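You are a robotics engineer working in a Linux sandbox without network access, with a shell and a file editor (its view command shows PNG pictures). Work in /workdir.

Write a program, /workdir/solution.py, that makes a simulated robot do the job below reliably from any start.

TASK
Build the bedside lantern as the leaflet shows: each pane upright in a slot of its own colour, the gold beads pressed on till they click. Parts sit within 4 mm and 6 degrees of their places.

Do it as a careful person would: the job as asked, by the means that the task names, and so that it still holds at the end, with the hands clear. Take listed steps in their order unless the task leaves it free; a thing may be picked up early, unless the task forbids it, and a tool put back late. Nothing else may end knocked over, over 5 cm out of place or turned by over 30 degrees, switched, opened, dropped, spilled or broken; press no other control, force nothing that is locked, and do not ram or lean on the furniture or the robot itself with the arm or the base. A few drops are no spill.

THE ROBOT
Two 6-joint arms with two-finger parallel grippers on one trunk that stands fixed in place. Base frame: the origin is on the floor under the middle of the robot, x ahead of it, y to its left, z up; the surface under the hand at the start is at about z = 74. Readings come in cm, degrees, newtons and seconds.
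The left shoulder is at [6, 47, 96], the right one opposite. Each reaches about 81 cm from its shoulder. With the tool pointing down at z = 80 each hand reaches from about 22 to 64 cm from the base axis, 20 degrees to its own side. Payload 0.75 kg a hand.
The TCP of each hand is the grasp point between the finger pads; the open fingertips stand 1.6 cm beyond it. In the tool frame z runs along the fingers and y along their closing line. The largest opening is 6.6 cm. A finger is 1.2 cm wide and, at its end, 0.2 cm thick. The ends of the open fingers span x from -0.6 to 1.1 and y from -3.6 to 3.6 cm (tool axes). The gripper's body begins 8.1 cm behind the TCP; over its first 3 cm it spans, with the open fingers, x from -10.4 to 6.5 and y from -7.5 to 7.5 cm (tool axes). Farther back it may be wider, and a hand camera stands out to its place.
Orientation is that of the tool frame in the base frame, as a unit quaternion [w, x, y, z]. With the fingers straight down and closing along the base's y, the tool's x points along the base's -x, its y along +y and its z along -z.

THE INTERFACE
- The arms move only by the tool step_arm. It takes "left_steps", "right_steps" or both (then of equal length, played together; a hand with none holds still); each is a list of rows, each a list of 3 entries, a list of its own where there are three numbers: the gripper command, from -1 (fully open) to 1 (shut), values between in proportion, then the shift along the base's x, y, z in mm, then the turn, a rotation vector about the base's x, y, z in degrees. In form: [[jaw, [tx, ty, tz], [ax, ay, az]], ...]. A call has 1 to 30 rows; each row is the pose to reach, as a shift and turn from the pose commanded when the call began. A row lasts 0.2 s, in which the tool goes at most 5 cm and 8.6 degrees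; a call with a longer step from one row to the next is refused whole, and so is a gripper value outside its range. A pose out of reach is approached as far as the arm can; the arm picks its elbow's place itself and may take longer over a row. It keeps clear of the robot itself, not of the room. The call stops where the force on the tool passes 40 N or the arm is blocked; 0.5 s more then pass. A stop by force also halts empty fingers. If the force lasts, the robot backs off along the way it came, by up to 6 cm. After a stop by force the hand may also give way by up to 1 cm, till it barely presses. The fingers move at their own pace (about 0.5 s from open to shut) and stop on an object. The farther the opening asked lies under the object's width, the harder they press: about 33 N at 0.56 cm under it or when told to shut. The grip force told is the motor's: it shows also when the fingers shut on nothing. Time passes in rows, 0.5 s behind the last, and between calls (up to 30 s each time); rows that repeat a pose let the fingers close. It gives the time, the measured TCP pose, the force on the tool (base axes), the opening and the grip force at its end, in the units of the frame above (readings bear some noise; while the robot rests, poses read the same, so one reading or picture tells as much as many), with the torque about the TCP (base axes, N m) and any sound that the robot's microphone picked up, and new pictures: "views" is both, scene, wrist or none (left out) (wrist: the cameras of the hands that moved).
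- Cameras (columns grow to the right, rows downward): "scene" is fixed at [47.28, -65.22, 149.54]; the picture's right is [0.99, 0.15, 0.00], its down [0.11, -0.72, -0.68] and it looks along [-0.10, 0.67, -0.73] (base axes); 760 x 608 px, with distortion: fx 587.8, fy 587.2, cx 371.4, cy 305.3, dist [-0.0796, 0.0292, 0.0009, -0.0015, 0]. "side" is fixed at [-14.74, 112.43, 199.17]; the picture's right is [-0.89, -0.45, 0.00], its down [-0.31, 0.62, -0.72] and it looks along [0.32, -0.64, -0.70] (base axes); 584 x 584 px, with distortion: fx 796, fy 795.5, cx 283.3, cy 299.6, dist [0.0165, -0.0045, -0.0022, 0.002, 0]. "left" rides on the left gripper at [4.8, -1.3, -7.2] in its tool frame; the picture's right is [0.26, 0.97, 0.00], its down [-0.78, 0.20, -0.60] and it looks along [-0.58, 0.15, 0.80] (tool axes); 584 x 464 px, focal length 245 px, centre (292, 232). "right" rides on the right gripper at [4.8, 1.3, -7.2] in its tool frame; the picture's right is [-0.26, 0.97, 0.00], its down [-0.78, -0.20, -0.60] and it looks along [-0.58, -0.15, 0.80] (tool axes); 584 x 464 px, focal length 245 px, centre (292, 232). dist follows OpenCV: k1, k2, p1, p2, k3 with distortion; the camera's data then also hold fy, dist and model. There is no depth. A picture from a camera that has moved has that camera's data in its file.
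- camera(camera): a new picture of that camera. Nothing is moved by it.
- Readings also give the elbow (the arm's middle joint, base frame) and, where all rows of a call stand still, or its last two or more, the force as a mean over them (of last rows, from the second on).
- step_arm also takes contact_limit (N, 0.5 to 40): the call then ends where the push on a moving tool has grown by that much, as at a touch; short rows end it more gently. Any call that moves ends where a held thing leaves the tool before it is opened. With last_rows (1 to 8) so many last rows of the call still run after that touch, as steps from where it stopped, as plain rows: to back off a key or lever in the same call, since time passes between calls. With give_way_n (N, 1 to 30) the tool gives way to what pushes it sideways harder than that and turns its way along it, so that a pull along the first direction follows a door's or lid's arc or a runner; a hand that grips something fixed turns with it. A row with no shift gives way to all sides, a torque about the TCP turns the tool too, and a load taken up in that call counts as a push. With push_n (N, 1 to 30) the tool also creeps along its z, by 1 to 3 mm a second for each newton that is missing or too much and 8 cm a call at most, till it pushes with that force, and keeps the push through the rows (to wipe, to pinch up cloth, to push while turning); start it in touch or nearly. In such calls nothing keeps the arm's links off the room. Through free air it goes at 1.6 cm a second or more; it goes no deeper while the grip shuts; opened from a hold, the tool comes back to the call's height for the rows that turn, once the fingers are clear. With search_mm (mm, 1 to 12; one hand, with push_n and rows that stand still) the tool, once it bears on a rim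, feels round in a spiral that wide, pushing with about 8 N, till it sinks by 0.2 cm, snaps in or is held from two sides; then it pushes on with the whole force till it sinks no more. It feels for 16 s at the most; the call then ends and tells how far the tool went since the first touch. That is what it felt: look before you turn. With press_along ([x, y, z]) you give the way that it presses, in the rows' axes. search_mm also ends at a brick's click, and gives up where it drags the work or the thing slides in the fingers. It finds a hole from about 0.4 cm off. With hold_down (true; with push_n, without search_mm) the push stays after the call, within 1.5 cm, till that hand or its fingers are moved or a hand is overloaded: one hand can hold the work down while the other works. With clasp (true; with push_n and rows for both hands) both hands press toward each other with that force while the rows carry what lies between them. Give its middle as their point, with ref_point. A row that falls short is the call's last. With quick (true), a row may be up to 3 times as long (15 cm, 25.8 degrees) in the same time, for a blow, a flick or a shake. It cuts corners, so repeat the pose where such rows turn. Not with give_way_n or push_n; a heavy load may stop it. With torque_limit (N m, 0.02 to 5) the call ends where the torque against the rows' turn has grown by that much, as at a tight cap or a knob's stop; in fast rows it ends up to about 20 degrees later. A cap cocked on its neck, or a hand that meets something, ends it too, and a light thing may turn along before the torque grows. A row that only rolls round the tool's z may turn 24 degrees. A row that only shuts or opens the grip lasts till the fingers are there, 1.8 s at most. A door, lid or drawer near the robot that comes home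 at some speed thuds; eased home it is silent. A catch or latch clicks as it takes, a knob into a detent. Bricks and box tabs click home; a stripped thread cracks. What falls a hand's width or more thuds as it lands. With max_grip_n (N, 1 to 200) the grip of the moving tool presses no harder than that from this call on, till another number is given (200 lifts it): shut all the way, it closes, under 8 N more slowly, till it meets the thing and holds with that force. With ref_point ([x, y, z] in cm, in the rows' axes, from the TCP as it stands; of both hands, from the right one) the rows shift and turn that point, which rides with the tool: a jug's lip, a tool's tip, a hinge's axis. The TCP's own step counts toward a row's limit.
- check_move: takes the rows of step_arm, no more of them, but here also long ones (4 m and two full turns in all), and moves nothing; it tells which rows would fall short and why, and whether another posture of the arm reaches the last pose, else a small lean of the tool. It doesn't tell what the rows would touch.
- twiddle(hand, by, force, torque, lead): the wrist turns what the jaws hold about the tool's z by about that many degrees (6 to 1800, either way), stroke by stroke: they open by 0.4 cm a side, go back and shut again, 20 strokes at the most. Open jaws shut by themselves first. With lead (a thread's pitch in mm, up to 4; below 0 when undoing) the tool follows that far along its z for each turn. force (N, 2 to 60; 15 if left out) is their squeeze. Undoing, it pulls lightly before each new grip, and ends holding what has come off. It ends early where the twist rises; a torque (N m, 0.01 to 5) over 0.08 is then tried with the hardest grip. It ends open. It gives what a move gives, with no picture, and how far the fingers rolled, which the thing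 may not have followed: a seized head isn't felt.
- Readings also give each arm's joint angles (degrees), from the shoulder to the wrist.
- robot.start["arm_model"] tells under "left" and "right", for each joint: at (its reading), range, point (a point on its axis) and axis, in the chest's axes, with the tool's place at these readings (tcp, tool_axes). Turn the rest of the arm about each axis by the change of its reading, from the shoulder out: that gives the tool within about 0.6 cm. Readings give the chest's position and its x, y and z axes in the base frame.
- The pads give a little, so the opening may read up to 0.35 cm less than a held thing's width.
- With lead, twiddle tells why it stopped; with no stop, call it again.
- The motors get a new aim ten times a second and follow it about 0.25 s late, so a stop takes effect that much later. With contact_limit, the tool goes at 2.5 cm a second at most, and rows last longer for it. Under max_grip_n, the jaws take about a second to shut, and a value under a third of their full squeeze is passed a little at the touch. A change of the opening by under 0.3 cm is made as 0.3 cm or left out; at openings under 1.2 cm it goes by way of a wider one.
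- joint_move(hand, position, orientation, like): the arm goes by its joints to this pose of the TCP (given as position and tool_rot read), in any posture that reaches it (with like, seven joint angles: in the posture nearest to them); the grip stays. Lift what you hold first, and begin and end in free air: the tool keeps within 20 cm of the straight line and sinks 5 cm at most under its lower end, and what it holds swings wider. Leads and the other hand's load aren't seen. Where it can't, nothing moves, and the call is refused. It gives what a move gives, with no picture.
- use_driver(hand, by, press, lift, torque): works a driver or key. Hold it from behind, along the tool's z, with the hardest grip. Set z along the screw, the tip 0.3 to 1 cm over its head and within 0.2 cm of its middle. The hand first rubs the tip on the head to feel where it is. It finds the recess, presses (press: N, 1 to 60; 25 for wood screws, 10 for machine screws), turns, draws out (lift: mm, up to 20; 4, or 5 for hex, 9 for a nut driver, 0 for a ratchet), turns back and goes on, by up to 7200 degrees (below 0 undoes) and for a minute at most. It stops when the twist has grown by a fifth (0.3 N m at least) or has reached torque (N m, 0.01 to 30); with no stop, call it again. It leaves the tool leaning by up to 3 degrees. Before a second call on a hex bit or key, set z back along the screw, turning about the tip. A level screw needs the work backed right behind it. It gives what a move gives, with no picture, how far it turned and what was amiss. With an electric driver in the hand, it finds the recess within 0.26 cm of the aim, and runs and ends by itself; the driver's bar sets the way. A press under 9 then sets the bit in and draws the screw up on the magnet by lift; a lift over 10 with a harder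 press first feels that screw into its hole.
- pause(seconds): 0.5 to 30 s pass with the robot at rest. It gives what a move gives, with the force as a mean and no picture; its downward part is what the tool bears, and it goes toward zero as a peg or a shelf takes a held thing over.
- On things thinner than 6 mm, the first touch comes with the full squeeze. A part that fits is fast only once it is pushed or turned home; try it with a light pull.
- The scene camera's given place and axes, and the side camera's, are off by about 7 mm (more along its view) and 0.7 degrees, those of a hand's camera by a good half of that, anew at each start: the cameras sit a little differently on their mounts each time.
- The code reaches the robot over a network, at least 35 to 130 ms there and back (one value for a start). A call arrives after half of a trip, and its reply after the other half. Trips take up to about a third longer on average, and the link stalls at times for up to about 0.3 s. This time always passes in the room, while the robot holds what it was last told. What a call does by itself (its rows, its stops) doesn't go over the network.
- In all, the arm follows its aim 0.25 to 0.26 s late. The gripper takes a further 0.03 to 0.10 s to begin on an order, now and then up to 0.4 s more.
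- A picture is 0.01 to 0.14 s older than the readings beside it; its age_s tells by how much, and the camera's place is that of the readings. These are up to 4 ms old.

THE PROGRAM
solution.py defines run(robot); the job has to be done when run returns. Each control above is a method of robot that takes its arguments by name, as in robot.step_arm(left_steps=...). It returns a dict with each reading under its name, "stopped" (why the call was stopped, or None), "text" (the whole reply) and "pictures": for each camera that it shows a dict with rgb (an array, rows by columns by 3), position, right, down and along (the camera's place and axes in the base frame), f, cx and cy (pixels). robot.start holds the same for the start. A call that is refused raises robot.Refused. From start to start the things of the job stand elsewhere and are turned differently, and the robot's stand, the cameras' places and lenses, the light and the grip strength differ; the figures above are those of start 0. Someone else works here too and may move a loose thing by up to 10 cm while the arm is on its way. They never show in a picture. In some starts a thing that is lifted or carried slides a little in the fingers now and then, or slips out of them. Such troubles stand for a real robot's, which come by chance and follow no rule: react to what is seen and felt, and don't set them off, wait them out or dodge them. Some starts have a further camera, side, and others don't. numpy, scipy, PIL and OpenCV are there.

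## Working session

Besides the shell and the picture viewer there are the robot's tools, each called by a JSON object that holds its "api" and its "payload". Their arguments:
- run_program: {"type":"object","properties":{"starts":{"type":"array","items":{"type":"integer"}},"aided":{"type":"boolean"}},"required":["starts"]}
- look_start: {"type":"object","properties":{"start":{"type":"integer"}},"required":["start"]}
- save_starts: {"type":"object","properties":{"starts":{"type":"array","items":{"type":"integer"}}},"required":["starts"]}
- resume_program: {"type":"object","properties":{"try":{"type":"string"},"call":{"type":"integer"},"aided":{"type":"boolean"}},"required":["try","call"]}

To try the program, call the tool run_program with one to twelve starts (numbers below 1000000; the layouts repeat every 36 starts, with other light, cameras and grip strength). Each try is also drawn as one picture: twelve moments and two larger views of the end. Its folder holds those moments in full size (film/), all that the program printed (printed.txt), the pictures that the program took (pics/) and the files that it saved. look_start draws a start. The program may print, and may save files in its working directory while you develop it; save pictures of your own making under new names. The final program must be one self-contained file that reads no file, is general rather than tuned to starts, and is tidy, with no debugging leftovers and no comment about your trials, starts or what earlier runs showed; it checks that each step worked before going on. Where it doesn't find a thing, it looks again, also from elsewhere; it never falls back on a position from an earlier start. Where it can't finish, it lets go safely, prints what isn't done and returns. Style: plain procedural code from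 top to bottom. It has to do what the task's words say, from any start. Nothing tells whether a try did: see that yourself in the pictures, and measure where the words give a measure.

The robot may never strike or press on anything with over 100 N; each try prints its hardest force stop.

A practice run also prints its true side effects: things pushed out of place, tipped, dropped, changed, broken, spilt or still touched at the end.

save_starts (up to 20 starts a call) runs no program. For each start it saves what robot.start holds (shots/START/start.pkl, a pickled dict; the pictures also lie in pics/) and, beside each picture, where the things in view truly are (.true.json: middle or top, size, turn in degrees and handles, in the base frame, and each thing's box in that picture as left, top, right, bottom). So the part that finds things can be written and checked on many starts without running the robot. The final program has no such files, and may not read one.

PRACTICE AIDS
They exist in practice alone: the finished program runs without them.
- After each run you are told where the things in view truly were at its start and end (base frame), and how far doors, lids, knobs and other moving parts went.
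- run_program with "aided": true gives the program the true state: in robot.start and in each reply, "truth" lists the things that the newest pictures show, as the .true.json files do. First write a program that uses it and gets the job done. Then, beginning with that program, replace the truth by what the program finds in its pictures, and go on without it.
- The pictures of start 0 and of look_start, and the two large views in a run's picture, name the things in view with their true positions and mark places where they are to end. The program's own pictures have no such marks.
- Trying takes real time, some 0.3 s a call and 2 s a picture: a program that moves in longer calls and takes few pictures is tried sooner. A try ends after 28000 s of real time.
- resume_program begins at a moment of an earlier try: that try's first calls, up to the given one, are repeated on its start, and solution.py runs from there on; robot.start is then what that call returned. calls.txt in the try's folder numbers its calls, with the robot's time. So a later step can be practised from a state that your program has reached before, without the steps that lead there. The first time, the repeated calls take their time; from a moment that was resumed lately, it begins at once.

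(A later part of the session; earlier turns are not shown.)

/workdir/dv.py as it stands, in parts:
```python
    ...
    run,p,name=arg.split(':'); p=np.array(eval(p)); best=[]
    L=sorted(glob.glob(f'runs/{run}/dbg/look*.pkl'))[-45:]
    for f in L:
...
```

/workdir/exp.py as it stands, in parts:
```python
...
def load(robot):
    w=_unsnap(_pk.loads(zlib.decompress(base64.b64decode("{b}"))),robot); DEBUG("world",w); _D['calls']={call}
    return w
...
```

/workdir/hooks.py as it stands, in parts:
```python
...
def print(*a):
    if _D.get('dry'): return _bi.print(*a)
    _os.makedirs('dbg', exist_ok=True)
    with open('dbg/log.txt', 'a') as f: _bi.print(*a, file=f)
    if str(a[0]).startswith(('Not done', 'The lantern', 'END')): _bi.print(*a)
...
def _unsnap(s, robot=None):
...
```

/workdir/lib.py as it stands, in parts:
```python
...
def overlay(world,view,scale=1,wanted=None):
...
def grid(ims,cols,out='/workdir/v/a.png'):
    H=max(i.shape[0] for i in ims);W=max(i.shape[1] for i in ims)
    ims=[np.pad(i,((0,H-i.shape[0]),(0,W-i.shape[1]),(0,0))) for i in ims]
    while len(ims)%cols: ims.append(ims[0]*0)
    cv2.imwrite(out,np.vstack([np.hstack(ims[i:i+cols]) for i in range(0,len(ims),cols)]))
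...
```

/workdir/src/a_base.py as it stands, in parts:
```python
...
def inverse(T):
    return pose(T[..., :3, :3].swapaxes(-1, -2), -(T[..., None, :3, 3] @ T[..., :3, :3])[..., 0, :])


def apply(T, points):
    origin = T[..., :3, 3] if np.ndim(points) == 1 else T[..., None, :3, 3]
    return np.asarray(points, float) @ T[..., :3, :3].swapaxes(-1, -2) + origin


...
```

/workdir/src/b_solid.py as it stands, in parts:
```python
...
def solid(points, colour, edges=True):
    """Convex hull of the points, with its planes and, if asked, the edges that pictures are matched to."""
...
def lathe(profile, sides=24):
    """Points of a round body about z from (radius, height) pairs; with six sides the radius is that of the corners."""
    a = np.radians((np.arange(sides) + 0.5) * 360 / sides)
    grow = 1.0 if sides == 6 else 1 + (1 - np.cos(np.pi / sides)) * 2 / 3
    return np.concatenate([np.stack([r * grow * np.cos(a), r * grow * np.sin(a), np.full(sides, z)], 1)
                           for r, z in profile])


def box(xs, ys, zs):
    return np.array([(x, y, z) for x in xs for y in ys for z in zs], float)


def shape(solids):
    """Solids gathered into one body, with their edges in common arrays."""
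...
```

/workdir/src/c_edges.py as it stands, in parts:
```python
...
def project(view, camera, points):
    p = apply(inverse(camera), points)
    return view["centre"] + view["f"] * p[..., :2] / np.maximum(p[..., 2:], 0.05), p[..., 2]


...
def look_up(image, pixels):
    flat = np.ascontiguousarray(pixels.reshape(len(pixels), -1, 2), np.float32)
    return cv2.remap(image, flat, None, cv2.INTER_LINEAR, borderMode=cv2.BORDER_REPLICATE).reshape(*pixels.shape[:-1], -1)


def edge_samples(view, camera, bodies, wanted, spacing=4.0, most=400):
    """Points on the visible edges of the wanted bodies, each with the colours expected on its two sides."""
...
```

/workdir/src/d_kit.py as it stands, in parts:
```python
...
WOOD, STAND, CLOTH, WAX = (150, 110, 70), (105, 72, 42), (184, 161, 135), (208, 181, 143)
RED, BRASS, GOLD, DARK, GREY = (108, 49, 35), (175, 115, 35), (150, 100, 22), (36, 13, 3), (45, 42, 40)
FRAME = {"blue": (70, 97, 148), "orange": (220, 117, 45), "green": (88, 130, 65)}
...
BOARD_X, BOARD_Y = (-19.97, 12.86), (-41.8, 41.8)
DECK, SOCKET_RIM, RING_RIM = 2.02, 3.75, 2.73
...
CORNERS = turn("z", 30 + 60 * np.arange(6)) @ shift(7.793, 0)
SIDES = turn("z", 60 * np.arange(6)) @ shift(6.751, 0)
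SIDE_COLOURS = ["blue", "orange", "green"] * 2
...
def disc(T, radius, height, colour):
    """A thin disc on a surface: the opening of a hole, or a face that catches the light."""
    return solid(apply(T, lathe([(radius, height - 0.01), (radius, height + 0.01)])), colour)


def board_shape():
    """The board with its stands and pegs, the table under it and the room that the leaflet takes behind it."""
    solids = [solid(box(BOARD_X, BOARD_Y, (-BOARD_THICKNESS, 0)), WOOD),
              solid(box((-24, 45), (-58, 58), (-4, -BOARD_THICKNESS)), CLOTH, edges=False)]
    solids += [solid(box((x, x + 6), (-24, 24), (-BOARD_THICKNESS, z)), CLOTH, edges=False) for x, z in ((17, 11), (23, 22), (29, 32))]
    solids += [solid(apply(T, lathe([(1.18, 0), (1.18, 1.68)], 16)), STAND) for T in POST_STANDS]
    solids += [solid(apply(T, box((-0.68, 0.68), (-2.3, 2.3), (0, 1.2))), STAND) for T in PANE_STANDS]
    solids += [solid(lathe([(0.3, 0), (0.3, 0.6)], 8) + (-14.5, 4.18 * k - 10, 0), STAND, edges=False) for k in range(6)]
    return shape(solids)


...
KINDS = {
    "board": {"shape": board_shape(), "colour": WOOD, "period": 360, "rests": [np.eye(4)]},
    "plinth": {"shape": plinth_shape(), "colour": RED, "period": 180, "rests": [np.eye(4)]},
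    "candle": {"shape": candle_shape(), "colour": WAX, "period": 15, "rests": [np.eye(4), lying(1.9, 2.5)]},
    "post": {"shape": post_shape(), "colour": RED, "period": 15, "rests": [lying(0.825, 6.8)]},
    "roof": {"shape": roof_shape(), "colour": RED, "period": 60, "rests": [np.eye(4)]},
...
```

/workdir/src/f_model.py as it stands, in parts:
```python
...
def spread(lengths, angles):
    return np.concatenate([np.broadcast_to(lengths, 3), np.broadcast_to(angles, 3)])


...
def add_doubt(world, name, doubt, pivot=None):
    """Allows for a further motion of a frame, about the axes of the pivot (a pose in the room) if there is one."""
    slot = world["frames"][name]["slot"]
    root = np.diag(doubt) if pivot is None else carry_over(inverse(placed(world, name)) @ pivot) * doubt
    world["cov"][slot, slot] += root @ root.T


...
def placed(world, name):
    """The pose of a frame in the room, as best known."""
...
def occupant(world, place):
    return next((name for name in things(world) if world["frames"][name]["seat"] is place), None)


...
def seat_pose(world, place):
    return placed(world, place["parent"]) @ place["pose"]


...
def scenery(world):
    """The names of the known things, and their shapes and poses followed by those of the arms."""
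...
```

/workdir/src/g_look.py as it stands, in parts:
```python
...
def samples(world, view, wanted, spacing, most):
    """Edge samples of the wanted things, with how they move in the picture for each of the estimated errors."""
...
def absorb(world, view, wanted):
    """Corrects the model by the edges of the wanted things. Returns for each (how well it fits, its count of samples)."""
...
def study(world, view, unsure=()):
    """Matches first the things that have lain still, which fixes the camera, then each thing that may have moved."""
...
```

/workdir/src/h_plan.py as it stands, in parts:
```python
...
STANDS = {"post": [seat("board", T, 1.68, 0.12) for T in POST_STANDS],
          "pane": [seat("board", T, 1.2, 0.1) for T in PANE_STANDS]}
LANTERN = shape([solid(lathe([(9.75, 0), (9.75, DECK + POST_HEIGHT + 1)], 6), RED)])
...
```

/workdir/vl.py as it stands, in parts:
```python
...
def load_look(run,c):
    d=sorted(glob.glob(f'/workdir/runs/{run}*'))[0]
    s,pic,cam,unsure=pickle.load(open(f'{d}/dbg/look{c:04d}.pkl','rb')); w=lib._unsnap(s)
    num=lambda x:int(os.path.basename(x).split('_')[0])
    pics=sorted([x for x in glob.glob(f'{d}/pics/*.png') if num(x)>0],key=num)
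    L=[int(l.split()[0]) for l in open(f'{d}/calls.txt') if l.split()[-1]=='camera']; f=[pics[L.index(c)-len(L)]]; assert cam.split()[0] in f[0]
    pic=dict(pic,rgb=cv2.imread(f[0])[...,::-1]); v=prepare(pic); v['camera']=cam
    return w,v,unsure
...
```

View /workdir/v/a.png

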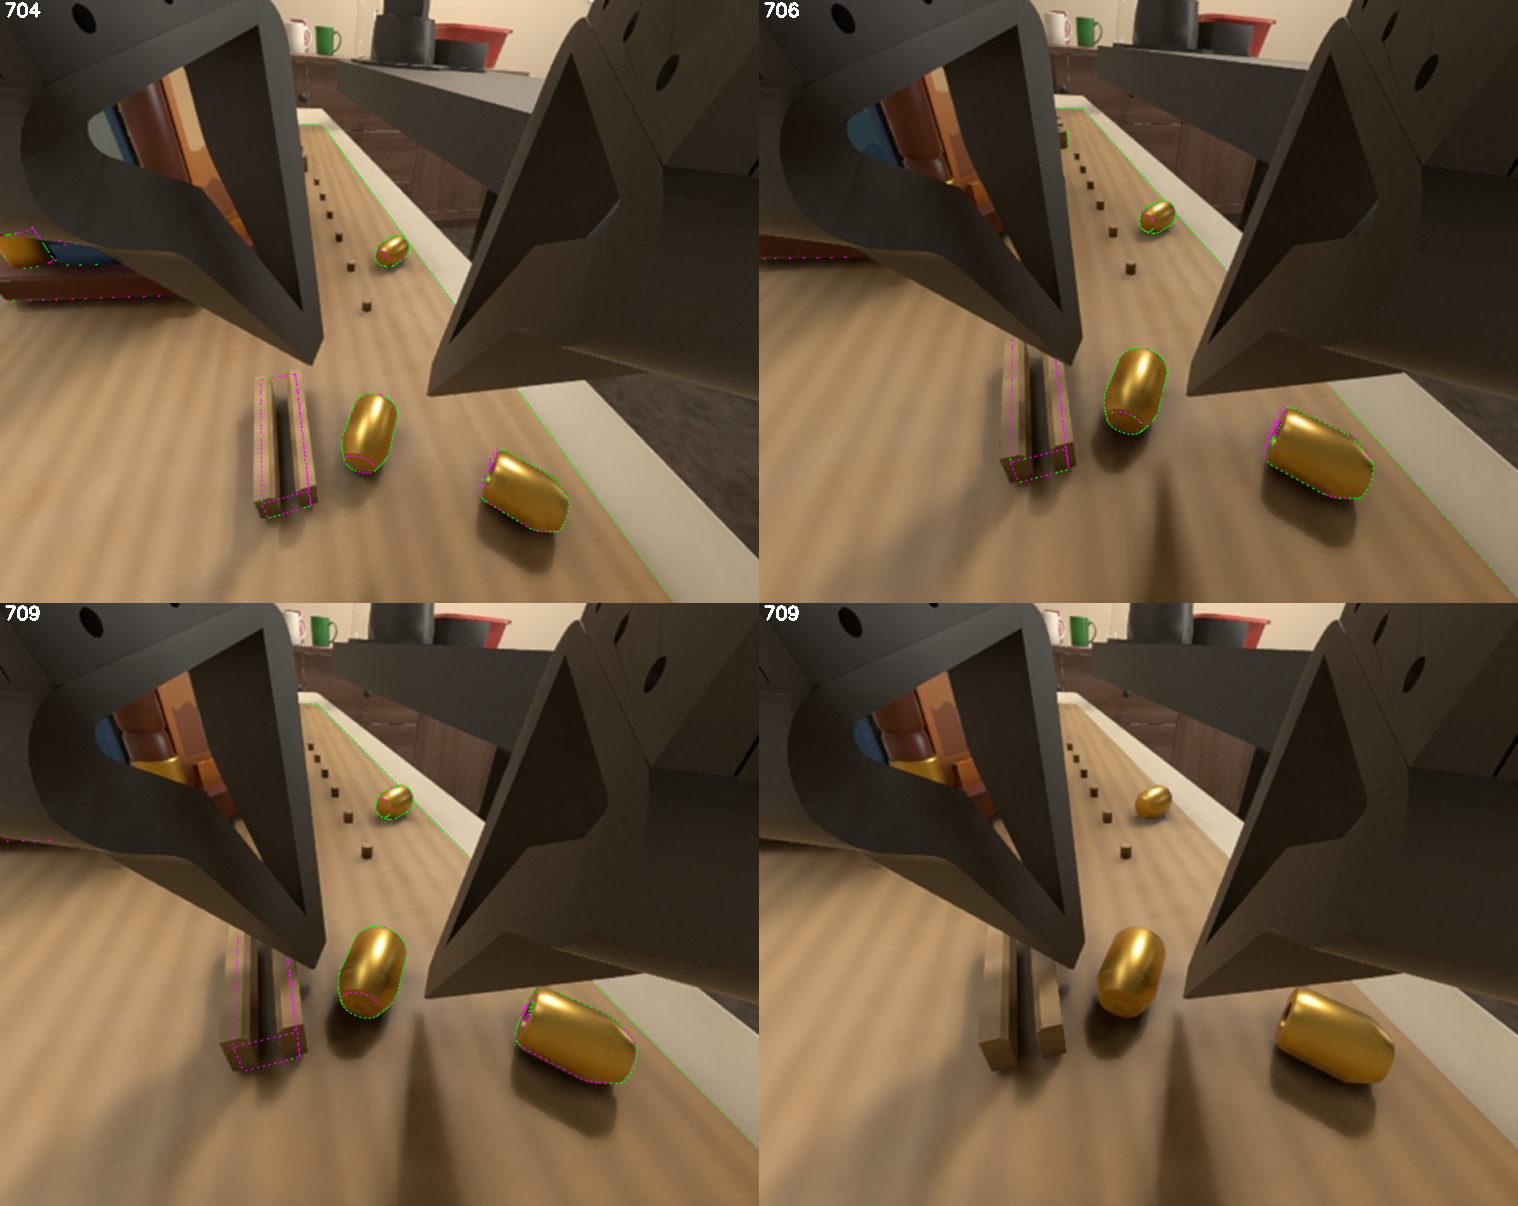

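```bash
cd /workdir && export OMP_NUM_THREADS=1 OPENBLAS_NUM_THREADS=1; sed -n 1,107p src/c_edges.py; sed -n 1,62p src/h_plan.py
```

```text
# ---------------------------------------------------------------- edges in pictures

def tint(rgb):
    """Colours as (brightness, redness, blueness) on a log scale, so that differences do not depend on the light."""
    v = np.log(np.asarray(rgb, np.float32) + 14)
    return np.stack([0.45 * v[..., 1], v[..., 0] - v[..., 1], v[..., 2] - v[..., 1]], axis=-1)


def prepare(picture):
    """A picture without lens distortion, with its pinhole data and its camera's stated pose."""
    rgb, f, centre = picture["rgb"], picture["f"], np.array([picture["cx"], picture["cy"]])
    if "dist" in picture:
        lens = np.array([[f, 0, centre[0]], [0, picture.get("fy", f), centre[1]], [0, 0, 1]])
        pinhole = np.array([[f, 0, centre[0]], [0, f, centre[1]], [0, 0, 1]])
        rgb = cv2.undistort(rgb, lens, np.array(picture["dist"], float), None, pinhole)
    rgb = cv2.GaussianBlur(rgb.astype(np.float32), (0, 0), 0.55)
    axes = Rotation.from_matrix(np.array([picture["right"], picture["down"], picture["along"]]).T).as_matrix()
    return {"rgb": rgb, "tint": tint(rgb), "f": f, "centre": centre - 0.5, "size": np.array(rgb.shape[1::-1]),
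            "stated": pose(axes, picture["position"])}


def project(view, camera, points):
    p = apply(inverse(camera), points)
    return view["centre"] + view["f"] * p[..., :2] / np.maximum(p[..., 2:], 0.05), p[..., 2]


def rays_through(view, camera, pixels):
    flat = (pixels - view["centre"]) / view["f"]
    return unit(np.c_[flat, np.ones(len(flat))] @ camera[:3, :3].T)


def in_picture(view, pixels, border=3):
    return np.all((pixels > border) & (pixels < view["size"] - 1 - border), axis=-1)


def look_up(image, pixels):
    flat = np.ascontiguousarray(pixels.reshape(len(pixels), -1, 2), np.float32)
    return cv2.remap(image, flat, None, cv2.INTER_LINEAR, borderMode=cv2.BORDER_REPLICATE).reshape(*pixels.shape[:-1], -1)


def edge_samples(view, camera, bodies, wanted, spacing=4.0, most=400):
    """Points on the visible edges of the wanted bodies, each with the colours expected on its two sides."""
    eye, found = camera[:3, 3], []
    for b in wanted:
        body, T = bodies[b]
        facing = body["sides"] @ np.r_[apply(inverse(T), eye), 1] > 0
        edge = np.flatnonzero(np.where(body["sharp"], facing.any(1), facing[:, 0] != facing[:, 1]))
        a, z = apply(T, body["points"])[body["ends"][edge].T]
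        count = np.ceil(np.linalg.norm(z - a, axis=1) / 0.15).astype(int)
        i = np.repeat(np.arange(len(edge)), count)
        along = (np.arange(len(i)) - np.repeat(np.cumsum(count) - count, count) + 0.5) / count[i]
        step = ((z - a) / count[:, None])[i]
        points = a[i] + (z - a)[i] * along[:, None]
        pixels, depth = project(view, camera, points)
        tangent = (project(view, camera, points + 0.01 * step)[0] - pixels) * 100
        length = np.cumsum(np.linalg.norm(tangent, axis=1) * (in_picture(view, pixels) & (depth > 2)))
        if len(length) and length[-1] > 0:
            k = np.flatnonzero(np.diff(np.floor(length / max(spacing, length[-1] / most)), prepend=0))
            found.append((np.full(len(k), b), body["owner"][edge[i[k]]], edge[i[k]], along[k], points[k], step[k],
                          pixels[k], unit(tangent[k, ::-1] * [1, -1])))
    if not sum(len(f[0]) for f in found):
        return None
    s = dict(zip(("body", "part", "edge", "along", "point", "step", "pixel", "normal"), map(np.concatenate, zip(*found))))
    beside = np.concatenate([s["pixel"] - 0.9 * s["normal"], s["pixel"] + 0.9 * s["normal"]])
    distance, which, part, colour = (v.reshape(2, len(s["body"]), -1) for v in
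                                     cast(bodies, eye, rays_through(view, camera, beside)))
    own = (which[..., 0] == s["body"]) & (part[..., 0] == s["part"])
    clear = own | (distance[..., 0] > np.linalg.norm(s["point"] - eye, axis=1) - 0.4)
    s["contrast"] = tint(colour[1]) - tint(colour[0])
    s["inner"] = np.where(own[0], -1.0, 1.0)
    s["colour"] = tint(np.where(own[0][:, None], colour[0], colour[1]))
    keep = own.any(0) & clear.all(0) & (np.linalg.norm(s["contrast"], axis=1) > 0.1)
    return {key: v[keep] for key, v in s.items()} if keep.sum() > 3 else None


def likeness(seen, expected):
    """0 to 1: how much a change of colour across an edge is like the expected one."""
    size, due = np.linalg.norm(seen, axis=-1), np.linalg.norm(expected, axis=-1)
    cos = np.maximum(np.sum(seen * expected, axis=-1) / (size * due + 1e-6), 0)
    return cos ** 2 * np.minimum(size / (0.06 + 0.35 * due), 1) ** 2


def edge_candidates(view, s, reach):
    """For each sample, the offsets (pixels along its normal) of the picture's edges nearby, and their likeness."""
    d = np.arange(-reach - 1.5, reach + 1.6, 0.5)
    line = s["pixel"][:, None] + d[None, :, None] * s["normal"][:, None]
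    aside = 0.8 * s["normal"][:, None, ::-1] * [1, -1]
    rgb = (look_up(view["rgb"], line + aside) + look_up(view["rgb"], line - aside)) / 2
    slope = np.linalg.norm(rgb[:, 2:] - rgb[:, :-2], axis=2)
    before, peak, after = slope[:, 1:-3], slope[:, 2:-2], slope[:, 3:-1]
    colours = tint(rgb)
    weight = likeness(colours[:, 6:] - colours[:, :-6], s["contrast"][:, None]) * (peak >= before) * (peak > after)
    weight *= in_picture(view, line[:, 3:-3], 1)
    offset = d[3:-3] + np.clip(0.25 * (after - before) / (2 * peak - before - after + 1e-6), -0.25, 0.25)
    best = np.argsort(-weight, axis=1)[:, :6]
    return np.take_along_axis(offset, best, 1), np.take_along_axis(weight, best, 1)


def edge_scores(view, s, pixels, normals, width):
    """Mean likeness of the picture's edges to the samples, for many trial placings (first axis) of them."""
    key = ("smooth", width)
    if key not in view:
        view[key] = cv2.GaussianBlur(view["tint"], (0, 0), 0.5 * width)
    seen = look_up(view[key], pixels + width * normals) - look_up(view[key], pixels - width * normals)
    return np.mean(likeness(seen, s["contrast"]) * in_picture(view, pixels), axis=1)


# ---------------------------------------------------------------- keeping clear of things

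CELL, MAP_CORNER, MAP_CELLS = 0.25, np.array([0.0, -75.0]), (400, 600)
BARE, FINGERTIP, FINGER_BACK, BODY, TRAVEL = range(5)
MARGINS = ((0, 0), (0.25, 0.1), (0.5, 0.4), (1.25, 1.0), (2.0, 1.5))  # sideways and upward, for each of the above


def skin(points, spacing):
    """Points spread over the hull of the given ones."""
    n = int(2 * np.ptp(points, axis=0).max() / spacing) + 2
    shares = np.array([(i, j, n - i - j) for i in range(n + 1) for j in range(n + 1 - i)]) / n
    dense = np.vstack([points, *(shares @ points[ConvexHull(points).simplices])])
    return dense[np.unique(np.round(dense / spacing), axis=0, return_index=True)[1]]


FINGER_SKIN = np.vstack([box((-0.17, 0.33, 0.83), (-0.45, 0, 0.13), (1.65,)), skin(FINGER, 0.9)])  # with the tip's way as it shuts
GRIPPER_SKIN = np.vstack([skin(box(*b), 1.6) for b in GRIPPER_BOXES])
LINK_SKIN = skin(LINK_SHAPE["points"], 3.5)
SKIN_MARGINS = np.r_[np.tile(np.where(FINGER_SKIN[:, 2] > -1.2, FINGERTIP, FINGER_BACK), 2),
                     np.full(len(GRIPPER_SKIN), BODY), np.full(2 * len(LINK_SKIN), TRAVEL)]
PART_SKINS = {kind: skin(KINDS[kind]["shape"]["points"], 1.2) for kind in KINDS if kind != "board"}


def height_maps(world, without=(), extra=()):
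    """The height of the top of whatever stands on the table, once for each margin; the plinth is never left out."""
    bodies = [(kind_of(world, name)["shape"], placed(world, name)) for name in things(world)
              if (name == "plinth" or name not in without) and world["frames"][name]["parent"] not in HANDS]
    tops = np.full(MAP_CELLS, TABLE_HEIGHT - 2)
    for body, T in [*bodies, *extra, (ROBOT_DECK, np.eye(4))]:
        for piece in body["solids"]:
            points, planes = apply(T, piece["points"]), piece["planes"] @ inverse(T)
            corners = (points[:, :2] - MAP_CORNER) / CELL
            low, high = (np.clip(bound, 0, MAP_CELLS).astype(int) for bound in (corners.min(0), corners.max(0) + 2))
            inside = np.zeros(np.maximum(high - low, 1), np.uint8)
            cv2.fillConvexPoly(inside, cv2.convexHull((16 * (corners - low)[:, ::-1]).astype(np.int32)), 1, shift=4)
            cells, planes = np.argwhere(inside[:high[0] - low[0], :high[1] - low[1]]) + low, planes[planes[:, 2] > 0.5]
            heights = -((cells * CELL + MAP_CORNER) @ planes[:, :2].T + planes[:, 3]) / planes[:, 2]
            tops[tuple(cells.T)] = np.maximum(tops[tuple(cells.T)], heights.min(1, initial=points[:, 2].max()))
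    brushes = [cv2.getStructuringElement(cv2.MORPH_ELLIPSE, (2 * round(aside / CELL) + 1,) * 2) for aside, _ in MARGINS]
    return np.array([cv2.dilate(tops.astype(np.float32), brush) + above for brush, (_, above) in zip(brushes, MARGINS)])


def intrusion(maps, margins, points):
    """How far each point would have to rise to keep its margin."""
    cells = np.clip(np.round((points[..., :2] - MAP_CORNER) / CELL).astype(int), 0, np.array(MAP_CELLS) - 1)
    return maps[margins, cells[..., 0], cells[..., 1]] - points[..., 2]


def arm_points(world, hand, joints, gap):
    """Points on the fingers, the gripper and the links, in the order of SKIN_MARGINS."""
    frames = arm_frames(world, hand, joints)
    half = np.asarray(gap) / 2
    return np.concatenate([apply(frames[6] @ shift(0, half), FINGER_SKIN),
                           apply(frames[6] @ shift(0, -half), FINGER_SKIN * (1, -1, 1)), apply(frames[6], GRIPPER_SKIN),
                           apply(frames[1], LINK_SKIN), apply(frames[2], LINK_SKIN)], axis=-2)


def loaded_points(world, hand, joints, gap=None):
    """Points on the arm and on what it holds."""
    points, name = arm_points(world, hand, joints, gap or world[hand]["gap"]), world[hand]["holds"]
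```

```bash
cd /workdir && export OMP_NUM_THREADS=1 OPENBLAS_NUM_THREADS=1; cat > st1.py <<'EOF'
from vl import *
import random
random.seed(1)
V=[]
for run in ['054_start80','054_start84','054_start76','054_start82','054_start88','054_start83','054_start75']:
    fsx=sorted(glob.glob(f'runs/{run}/dbg/look*.pkl'))[::3]; random.shuffle(fsx); n=0
    for f in fsx:
        s,pic,cam,u=pickle.load(open(f,'rb'))
        if cam[0]!='l': continue
        w=lib._unsnap(s); E=placed(w,cam)
        ok=[p for p in STANDS['pane'] if occupant(w,p) is None and (lambda q: 5<q[2]<17 and abs(q[0])<q[2] and -.9*q[2]<q[1]<-.1*q[2])(apply(inverse(E),seat_pose(w,p)[:3,3]))]
        if ok:
            w,v,u=load_look(run,int(f[-8:-4])); study(w,v,u); V.append((w,v,ok,run,f[-8:-4])); n+=1
            if n>=5: break
print(len(V))
def sh(p): return shape([solid(box((p[4]+s*p[0],p[4]+s*p[1]),(-p[2]+p[5],p[2]+p[5]),(0,p[3])),STAND) for s in(-1,1)])
def score(p):
    S=sh(p);tot=0;cnt=0
    for w,v,ok,_,_ in V:
        names,b=scenery(w); b=[x for n,x in zip(names,b) if n!='board']+[x for x in b[len(names):]]
        b=[(S,seat_pose(w,q)) for q in ok]+b+[(shape([solid(box(BOARD_X,BOARD_Y,(-.6,0)),WOOD)]),placed(w,'board'))]
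        s=edge_samples(v,placed(w,v['camera']),b,range(len(ok)),2.,400)
        if s is None: continue
        g=np.linalg.norm(look_up(v['tint'],(s['pixel']+s['normal'])[None])-look_up(v['tint'],(s['pixel']-s['normal'])[None]),axis=-1)
        tot+=np.minimum(g,.15).sum();cnt+=g.size
    return tot/cnt
p=np.array([.35,.9,2.3,1.2,0,0])
for it,st in enumerate((.1,.05,.03)):
    for i in range(6):
        c=[p+np.eye(6)[i]*st*k for k in(-2,-1,0,1,2)]; r=[score(x) for x in c]; p=c[np.argmax(r)]
    print(p,max(r))
EOF
time python3 st1.py
```

```text
22
[0.25 0.7  2.3  1.2  0.   0.  ] 0.09175949
[ 0.25  0.7   2.3   1.2   0.   -0.05] 0.0920994
[ 0.25  0.7   2.27  1.2   0.   -0.02] 0.09264667
real	0m9.837s
user	0m9.360s
sys	0m0.327s
```

```bash
cd /workdir && export OMP_NUM_THREADS=1 OPENBLAS_NUM_THREADS=1; python3 - <<'EOF'
src=open('st1.py').read().split("p=np.array([.35")[0]
src+='''
ims=[]
for w,v,ok,run,c in V[:20]:
    k=3; im=overlay(w,v,k,['board']); p=project(v,placed(w,v['camera']),apply(seat_pose(w,ok[0]),np.array([0,0,.6])))[0]*k; p=np.array(im.shape[1::-1])-p
    R=150; im=np.pad(im,((2*R,2*R),(2*R,2*R),(0,0))); x,y=(np.clip(p,-R,np.array(im.shape[1::-1])-3*R)+2*R).astype(int); im=im[y-R:y+R,x-R:x+R].copy()
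    cv2.putText(im,run[9:]+' '+c+' %s'%ok[0]['pose'][:2,3],(4,16),0,.5,(255,255,255),1); ims.append(im)
grid(ims,5)
'''
open('st2.py','w').write(src)
EOF
python3 st2.py && echo ok
```

```text
22
ok
```

View /workdir/v/a.png

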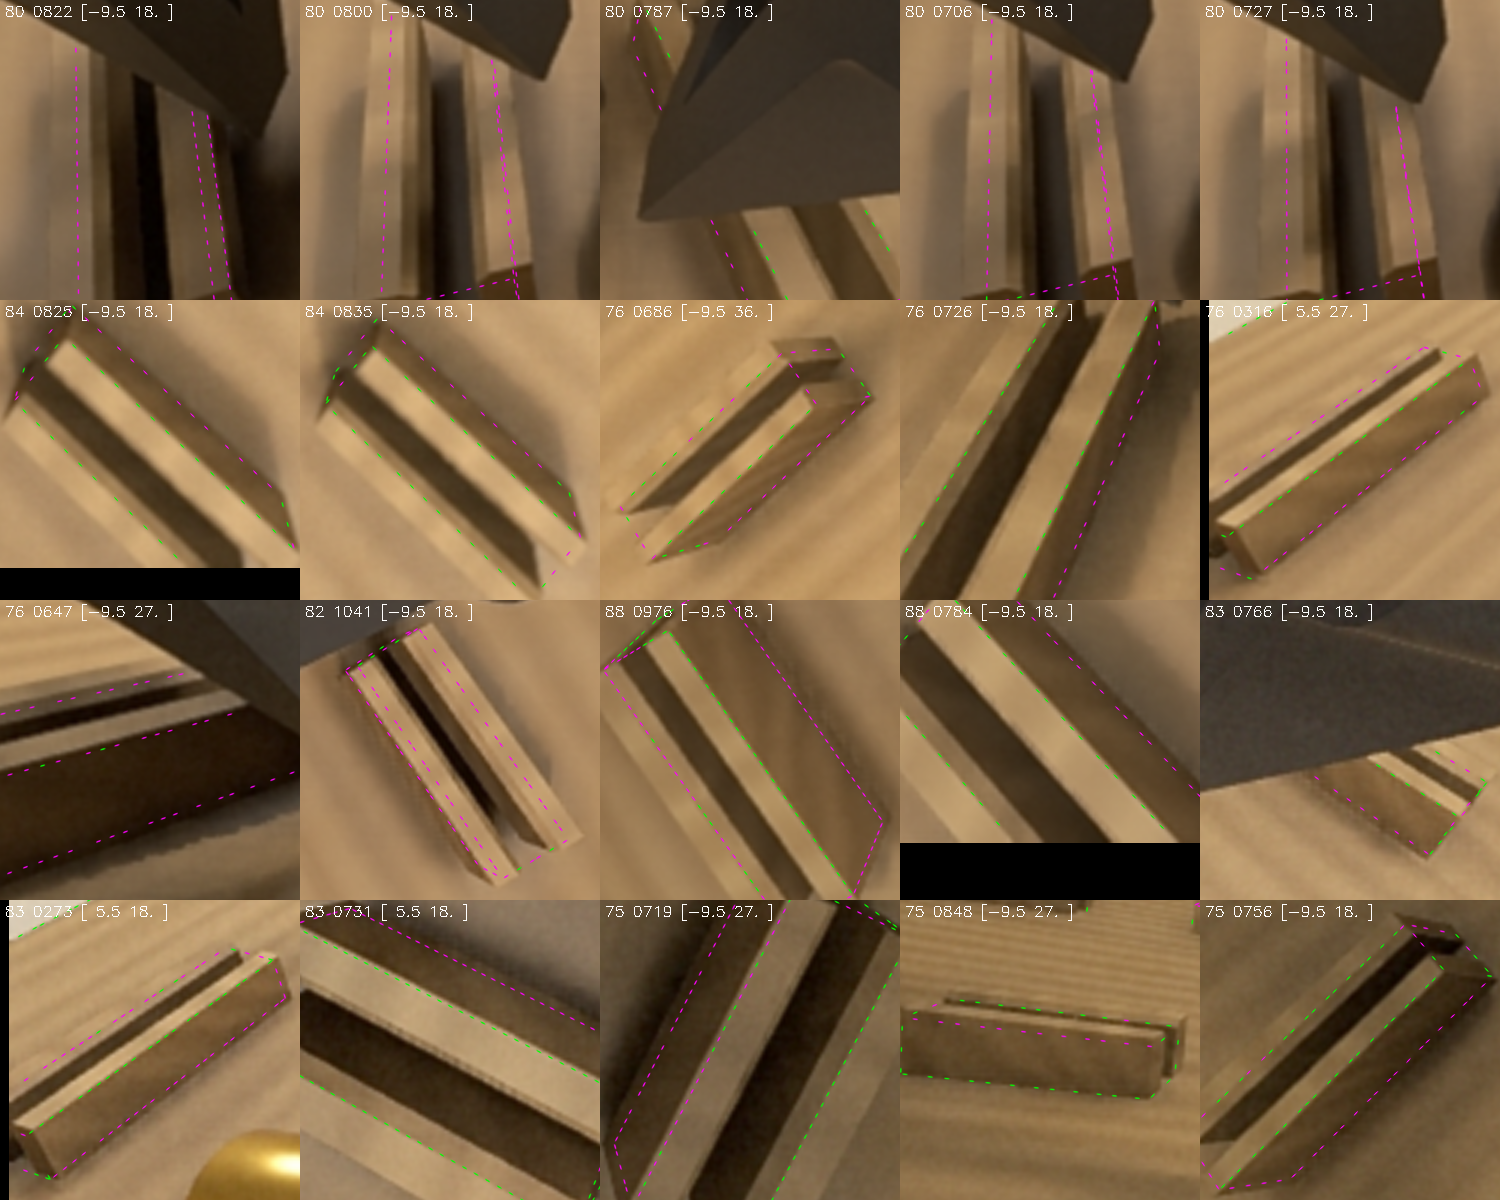

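```bash
cd /workdir && export OMP_NUM_THREADS=1 OPENBLAS_NUM_THREADS=1; sed -i 's/box((-0.68, 0.68), (-2.3, 2.3), (0, 1.2))/box((-0.88, 0.88), (-2.3, 2.3), (0, 1.2))/' src/d_kit.py && python3 st2.py && echo ok
```

```text
22
ok
```

View /workdir/v/a.png

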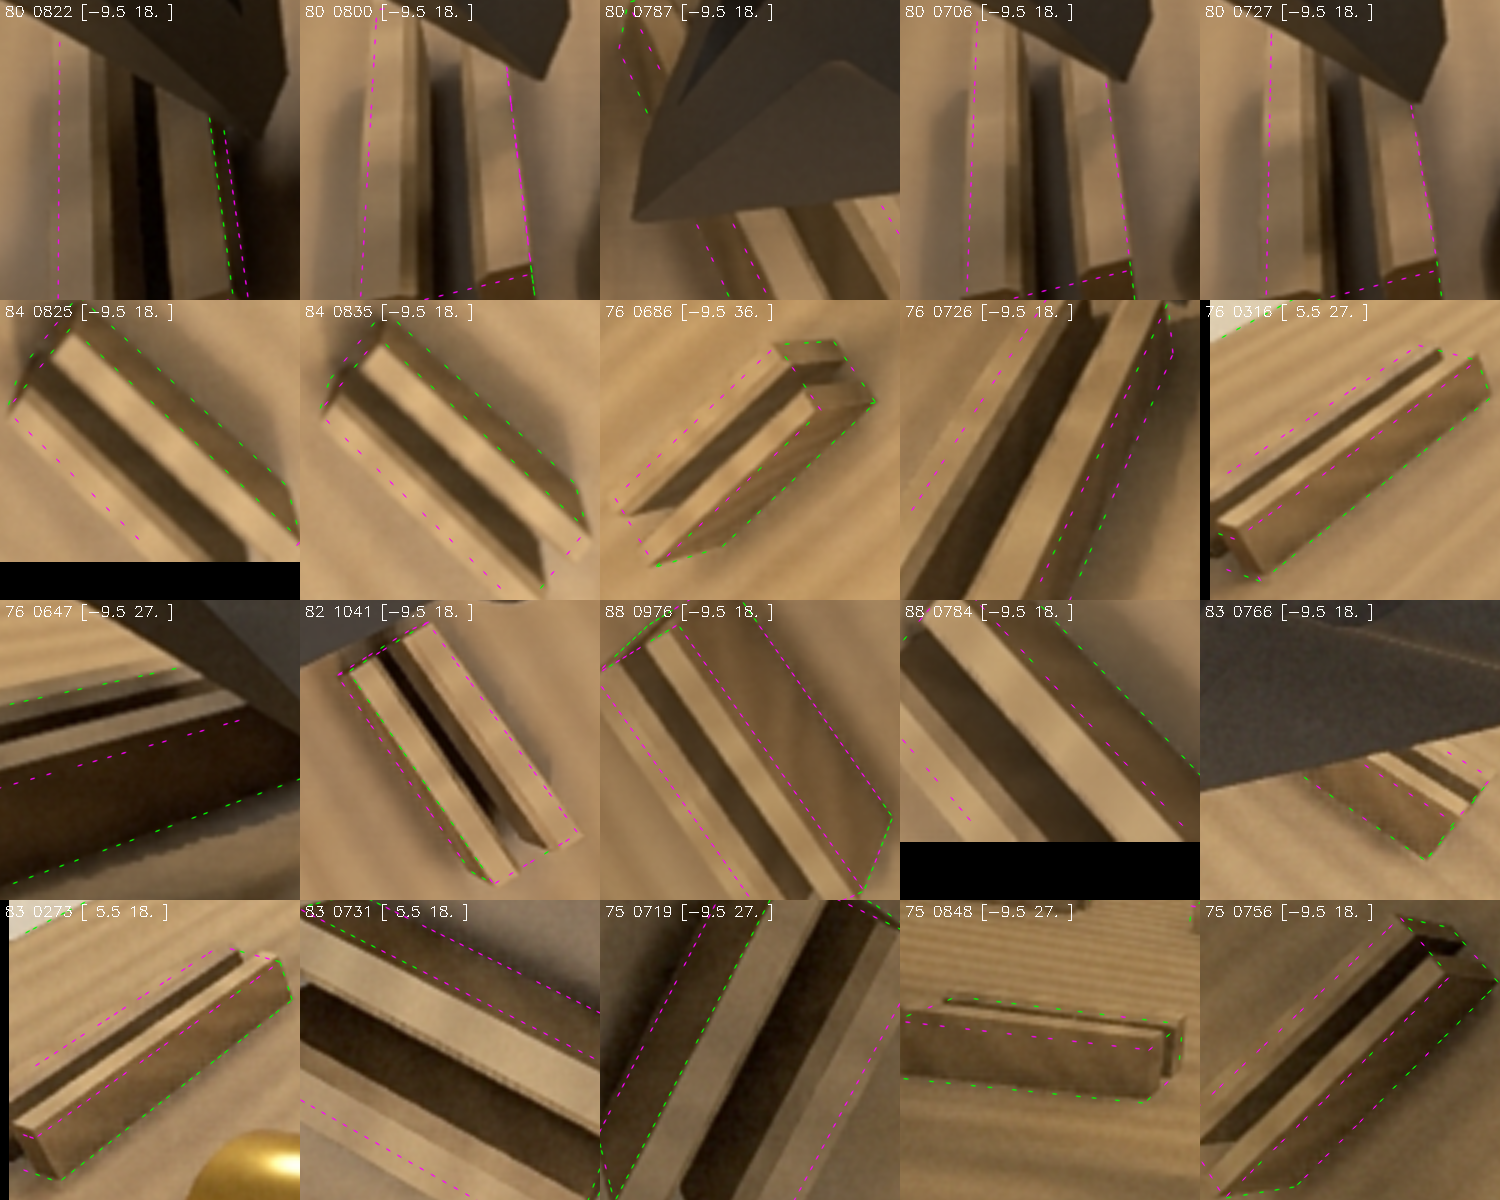

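```bash
cd /workdir && export OMP_NUM_THREADS=1 OPENBLAS_NUM_THREADS=1; sed -i 's/box((-0.88, 0.88), (-2.3, 2.3), (0, 1.2))/box((-0.88, 0.88), (-2.3, 2.3), (0, 1.45))/' src/d_kit.py && python3 - <<'EOF'
s=open('st1.py').read()
s=s.replace("def sh(p): return shape([solid(box((p[4]+s*p[0],p[4]+s*p[1]),(-p[2]+p[5],p[2]+p[5]),(0,p[3])),STAND) for s in(-1,1)])","def sh(p): return shape([solid(box((p[4]-p[1],p[4]+p[1]),(-p[2]+p[5],p[2]+p[5]),(0,p[3])),STAND)])").replace("[.35,.9,2.3,1.2,0,0]","[.35,.9,2.3,1.45,0,0]").replace("(.1,.05,.03)","(.04,.02,.02)")
open('st3.py','w').write(s)
s=open('st2.py').read().replace("cam[0]!='l'","cam[0] not in 'lr'").replace("STANDS['pane']","STANDS['pane' if cam[0]=='l' else 'post']").replace("n>=5","n>=3")
open('st4.py','w').write(s)
EOF
python3 st3.py; python3 st4.py && echo ok
```

```text
22
[ 0.27  0.9   2.3   1.45  0.   -0.04] 0.09858904
[ 0.23  0.88  2.3   1.45  0.   -0.02] 0.101522945
[ 0.19  0.88  2.3   1.45  0.   -0.02] 0.101522945
21
ok
```

View /workdir/v/a.png

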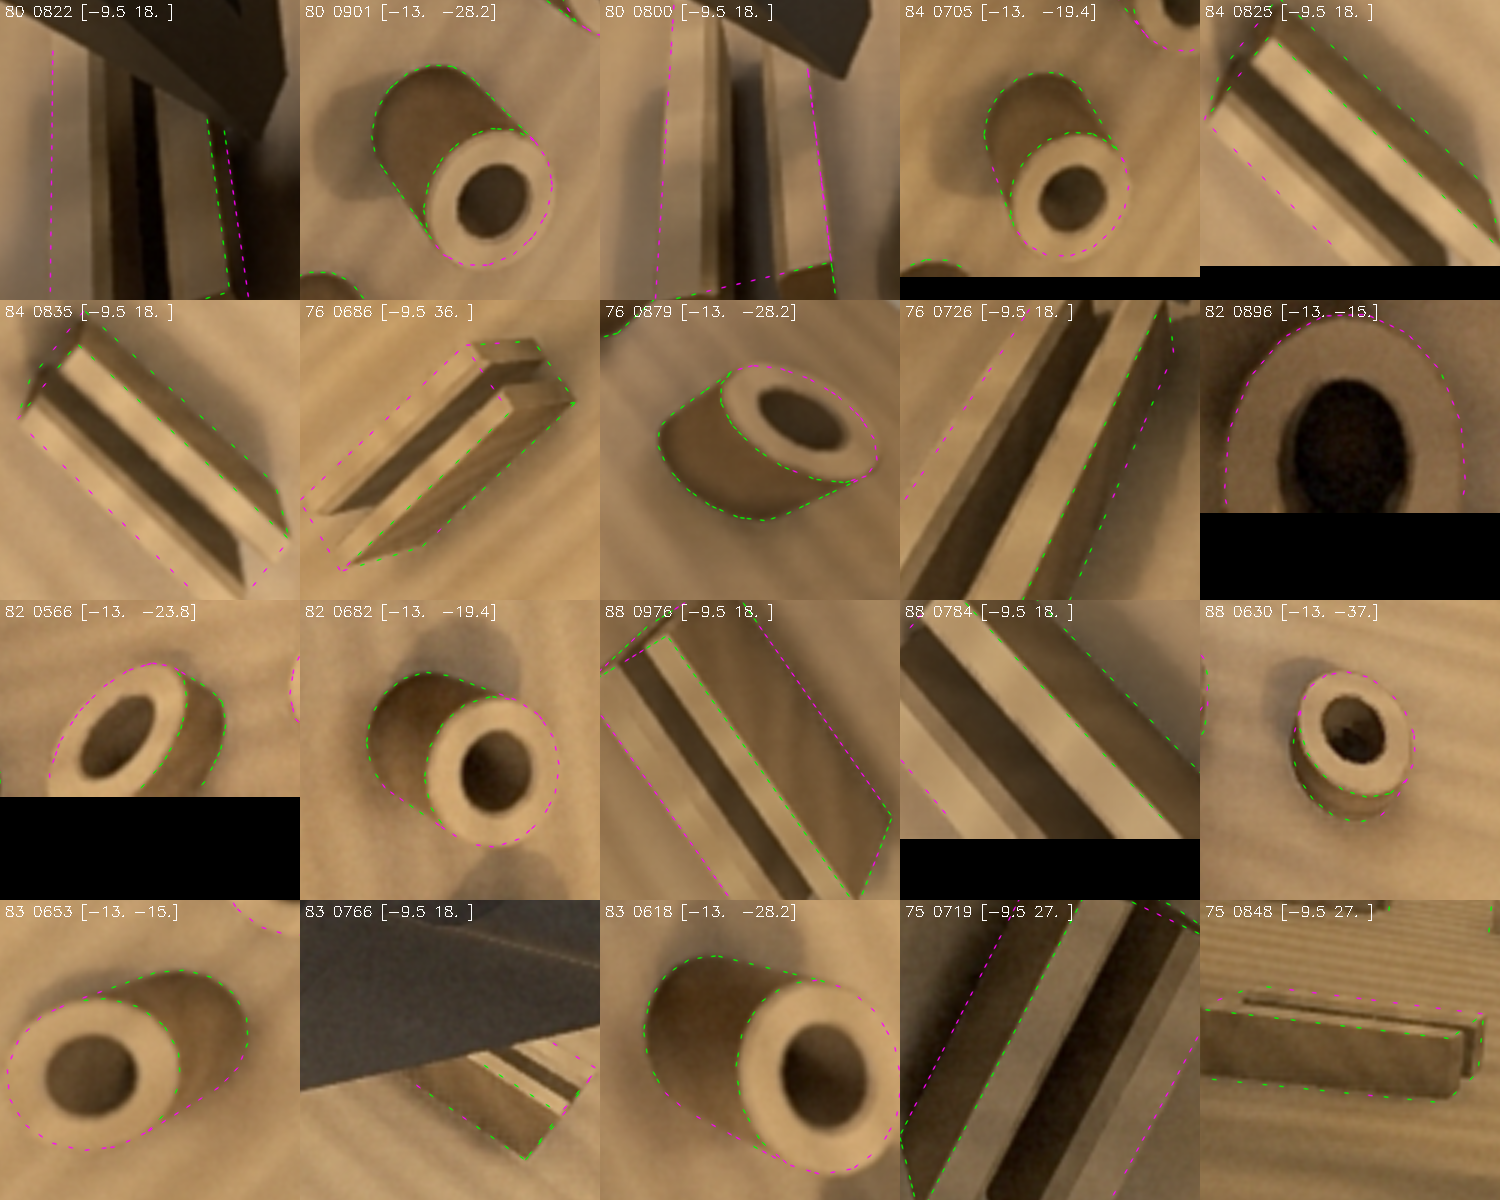

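```bash
cd /workdir && export OMP_NUM_THREADS=1 OPENBLAS_NUM_THREADS=1; sed -i 's/seat("board", T, 1.2, 0.1)/seat("board", T, 1.45, 0.1)/' src/h_plan.py; python3 - <<'EOF'
s=open('st2.py').read().replace("cam[0]!='l'","cam[0] not in 'lr'").replace("STANDS['pane']","SLOTS").replace("n>=5","n>=3").replace("overlay(w,v,k,['board'])","overlay(w,v,k,['plinth'])").replace("if ok:","if ok and w['frames']['plinth']['known']:")
open('st4.py','w').write(s)
EOF
python3 st4.py && echo ok
```

```text
21
ok
```

View /workdir/v/a.png

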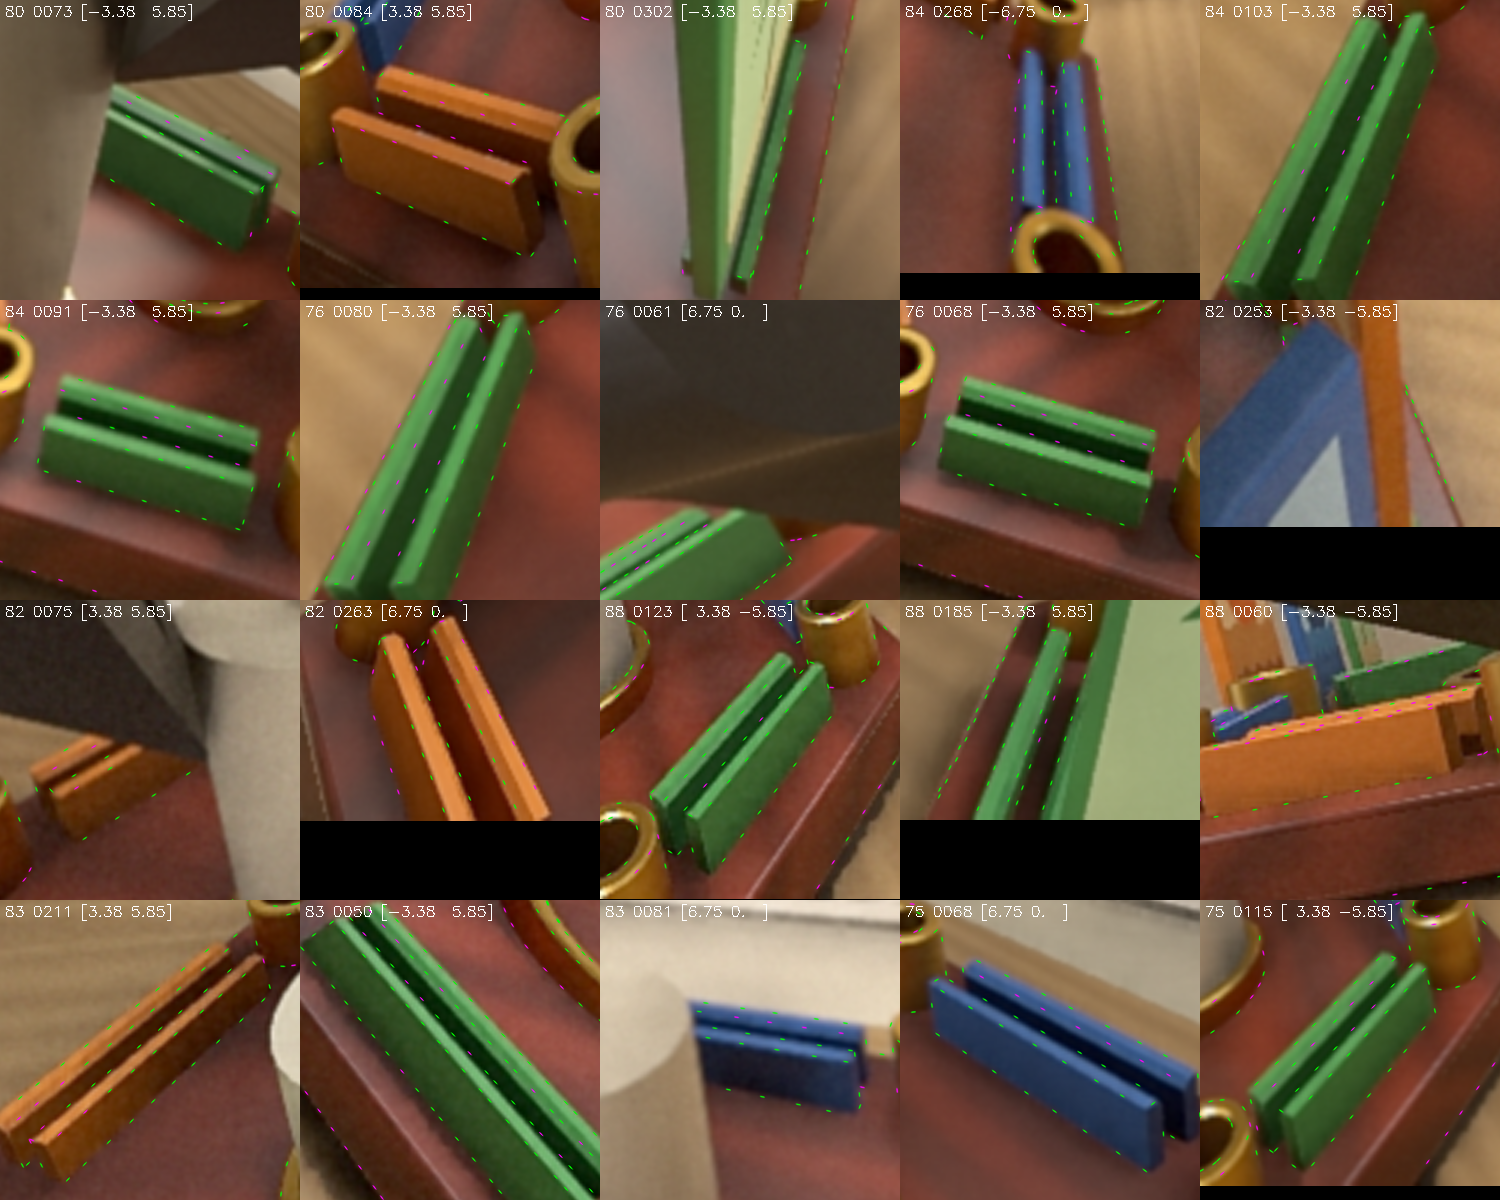

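```bash
cd /workdir && export OMP_NUM_THREADS=1 OPENBLAS_NUM_THREADS=1; python3 - <<'EOF'
s=open('st1.py').read().split("def sh(p)")[0].replace("cam[0]!='l'","cam[0] not in 'lr'").replace("STANDS['pane']","SLOTS").replace("if ok:","if ok and w['frames']['plinth']['known']:")
s+='''
def sh(p):
    solids = [solid(lathe([(9.64, 0.5), (9.75, 0.72), (9.75, 1.8), (9.64, DECK)], 6), RED),
              solid(lathe([(2.324, DECK), (2.324, RING_RIM)], 32), BRASS), disc(np.eye(4), 1.978, RING_RIM, RED)]
    rail=np.vstack([box((p[0],p[1]),(-p[2],p[2]),(DECK,p[3])),box((p[5],p[1]),(-p[2],p[2]),(p[4],))])
    for corner, side, colour in zip(CORNERS, SIDES, SIDE_COLOURS):
        solids += [solid(apply(corner, lathe([(0.937, DECK), (0.937, SOCKET_RIM)])), BRASS), disc(corner, 0.614, SOCKET_RIM, DARK)]
        solids += [solid(apply(side, rail*(s,1,1)), FRAME[colour]) for s in (-1, 1)]
    return shape(solids)
def score(p,again=False):
    KINDS['plinth']['shape']=sh(p);tot=0;cnt=0;F=[]
    for w,v,ok,_,_ in V:
        if again: add_doubt(w,'plinth',spread(.05,.1)); F.append(absorb(w,v,['plinth']).get('plinth',(0,0))[0])
        s=samples(w,v,['plinth'],2.,900)
        if s is None: continue
        g=np.linalg.norm(look_up(v['tint'],(s['pixel']+.7*s['normal'])[None])-look_up(v['tint'],(s['pixel']-.7*s['normal'])[None]),axis=-1)
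        tot+=np.minimum(g,.6).sum();cnt+=g.size
    if again: print('fit',np.mean(F))
    return tot/cnt
print(score([.285,.692,2.29,3.18,3.19,.3],True))
p=np.array([.3,.692,2.29,3.22,3.47,.5]); print(score(p,True))
for it,st in enumerate((.03,.02,.01)):
    for i in range(6):
        c=[p+np.eye(6)[i]*st*k for k in(-2,-1,0,1,2)]; r=[score(x) for x in c]; p=c[np.argmax(r)]
    print(list(p.round(3)),score(p,True))
'''
open('st5.py','w').write(s)
EOF
time python3 st5.py
```

```text
33
fit 0.5571350702598649
0.29646263
fit 0.4611902998681938
0.26482174
fit 0.47099315717530243
[np.float64(0.33), np.float64(0.662), np.float64(2.29), np.float64(3.22), np.float64(3.47), np.float64(0.5)] 0.27812538
fit 0.4786331649498995
[np.float64(0.33), np.float64(0.662), np.float64(2.29), np.float64(3.22), np.float64(3.45), np.float64(0.5)] 0.27946442
fit 0.4825433717175764
[np.float64(0.33), np.float64(0.642), np.float64(2.29), np.float64(3.22), np.float64(3.45), np.float64(0.5)] 0.27934158
real	0m35.770s
user	0m35.167s
sys	0m0.355s
```

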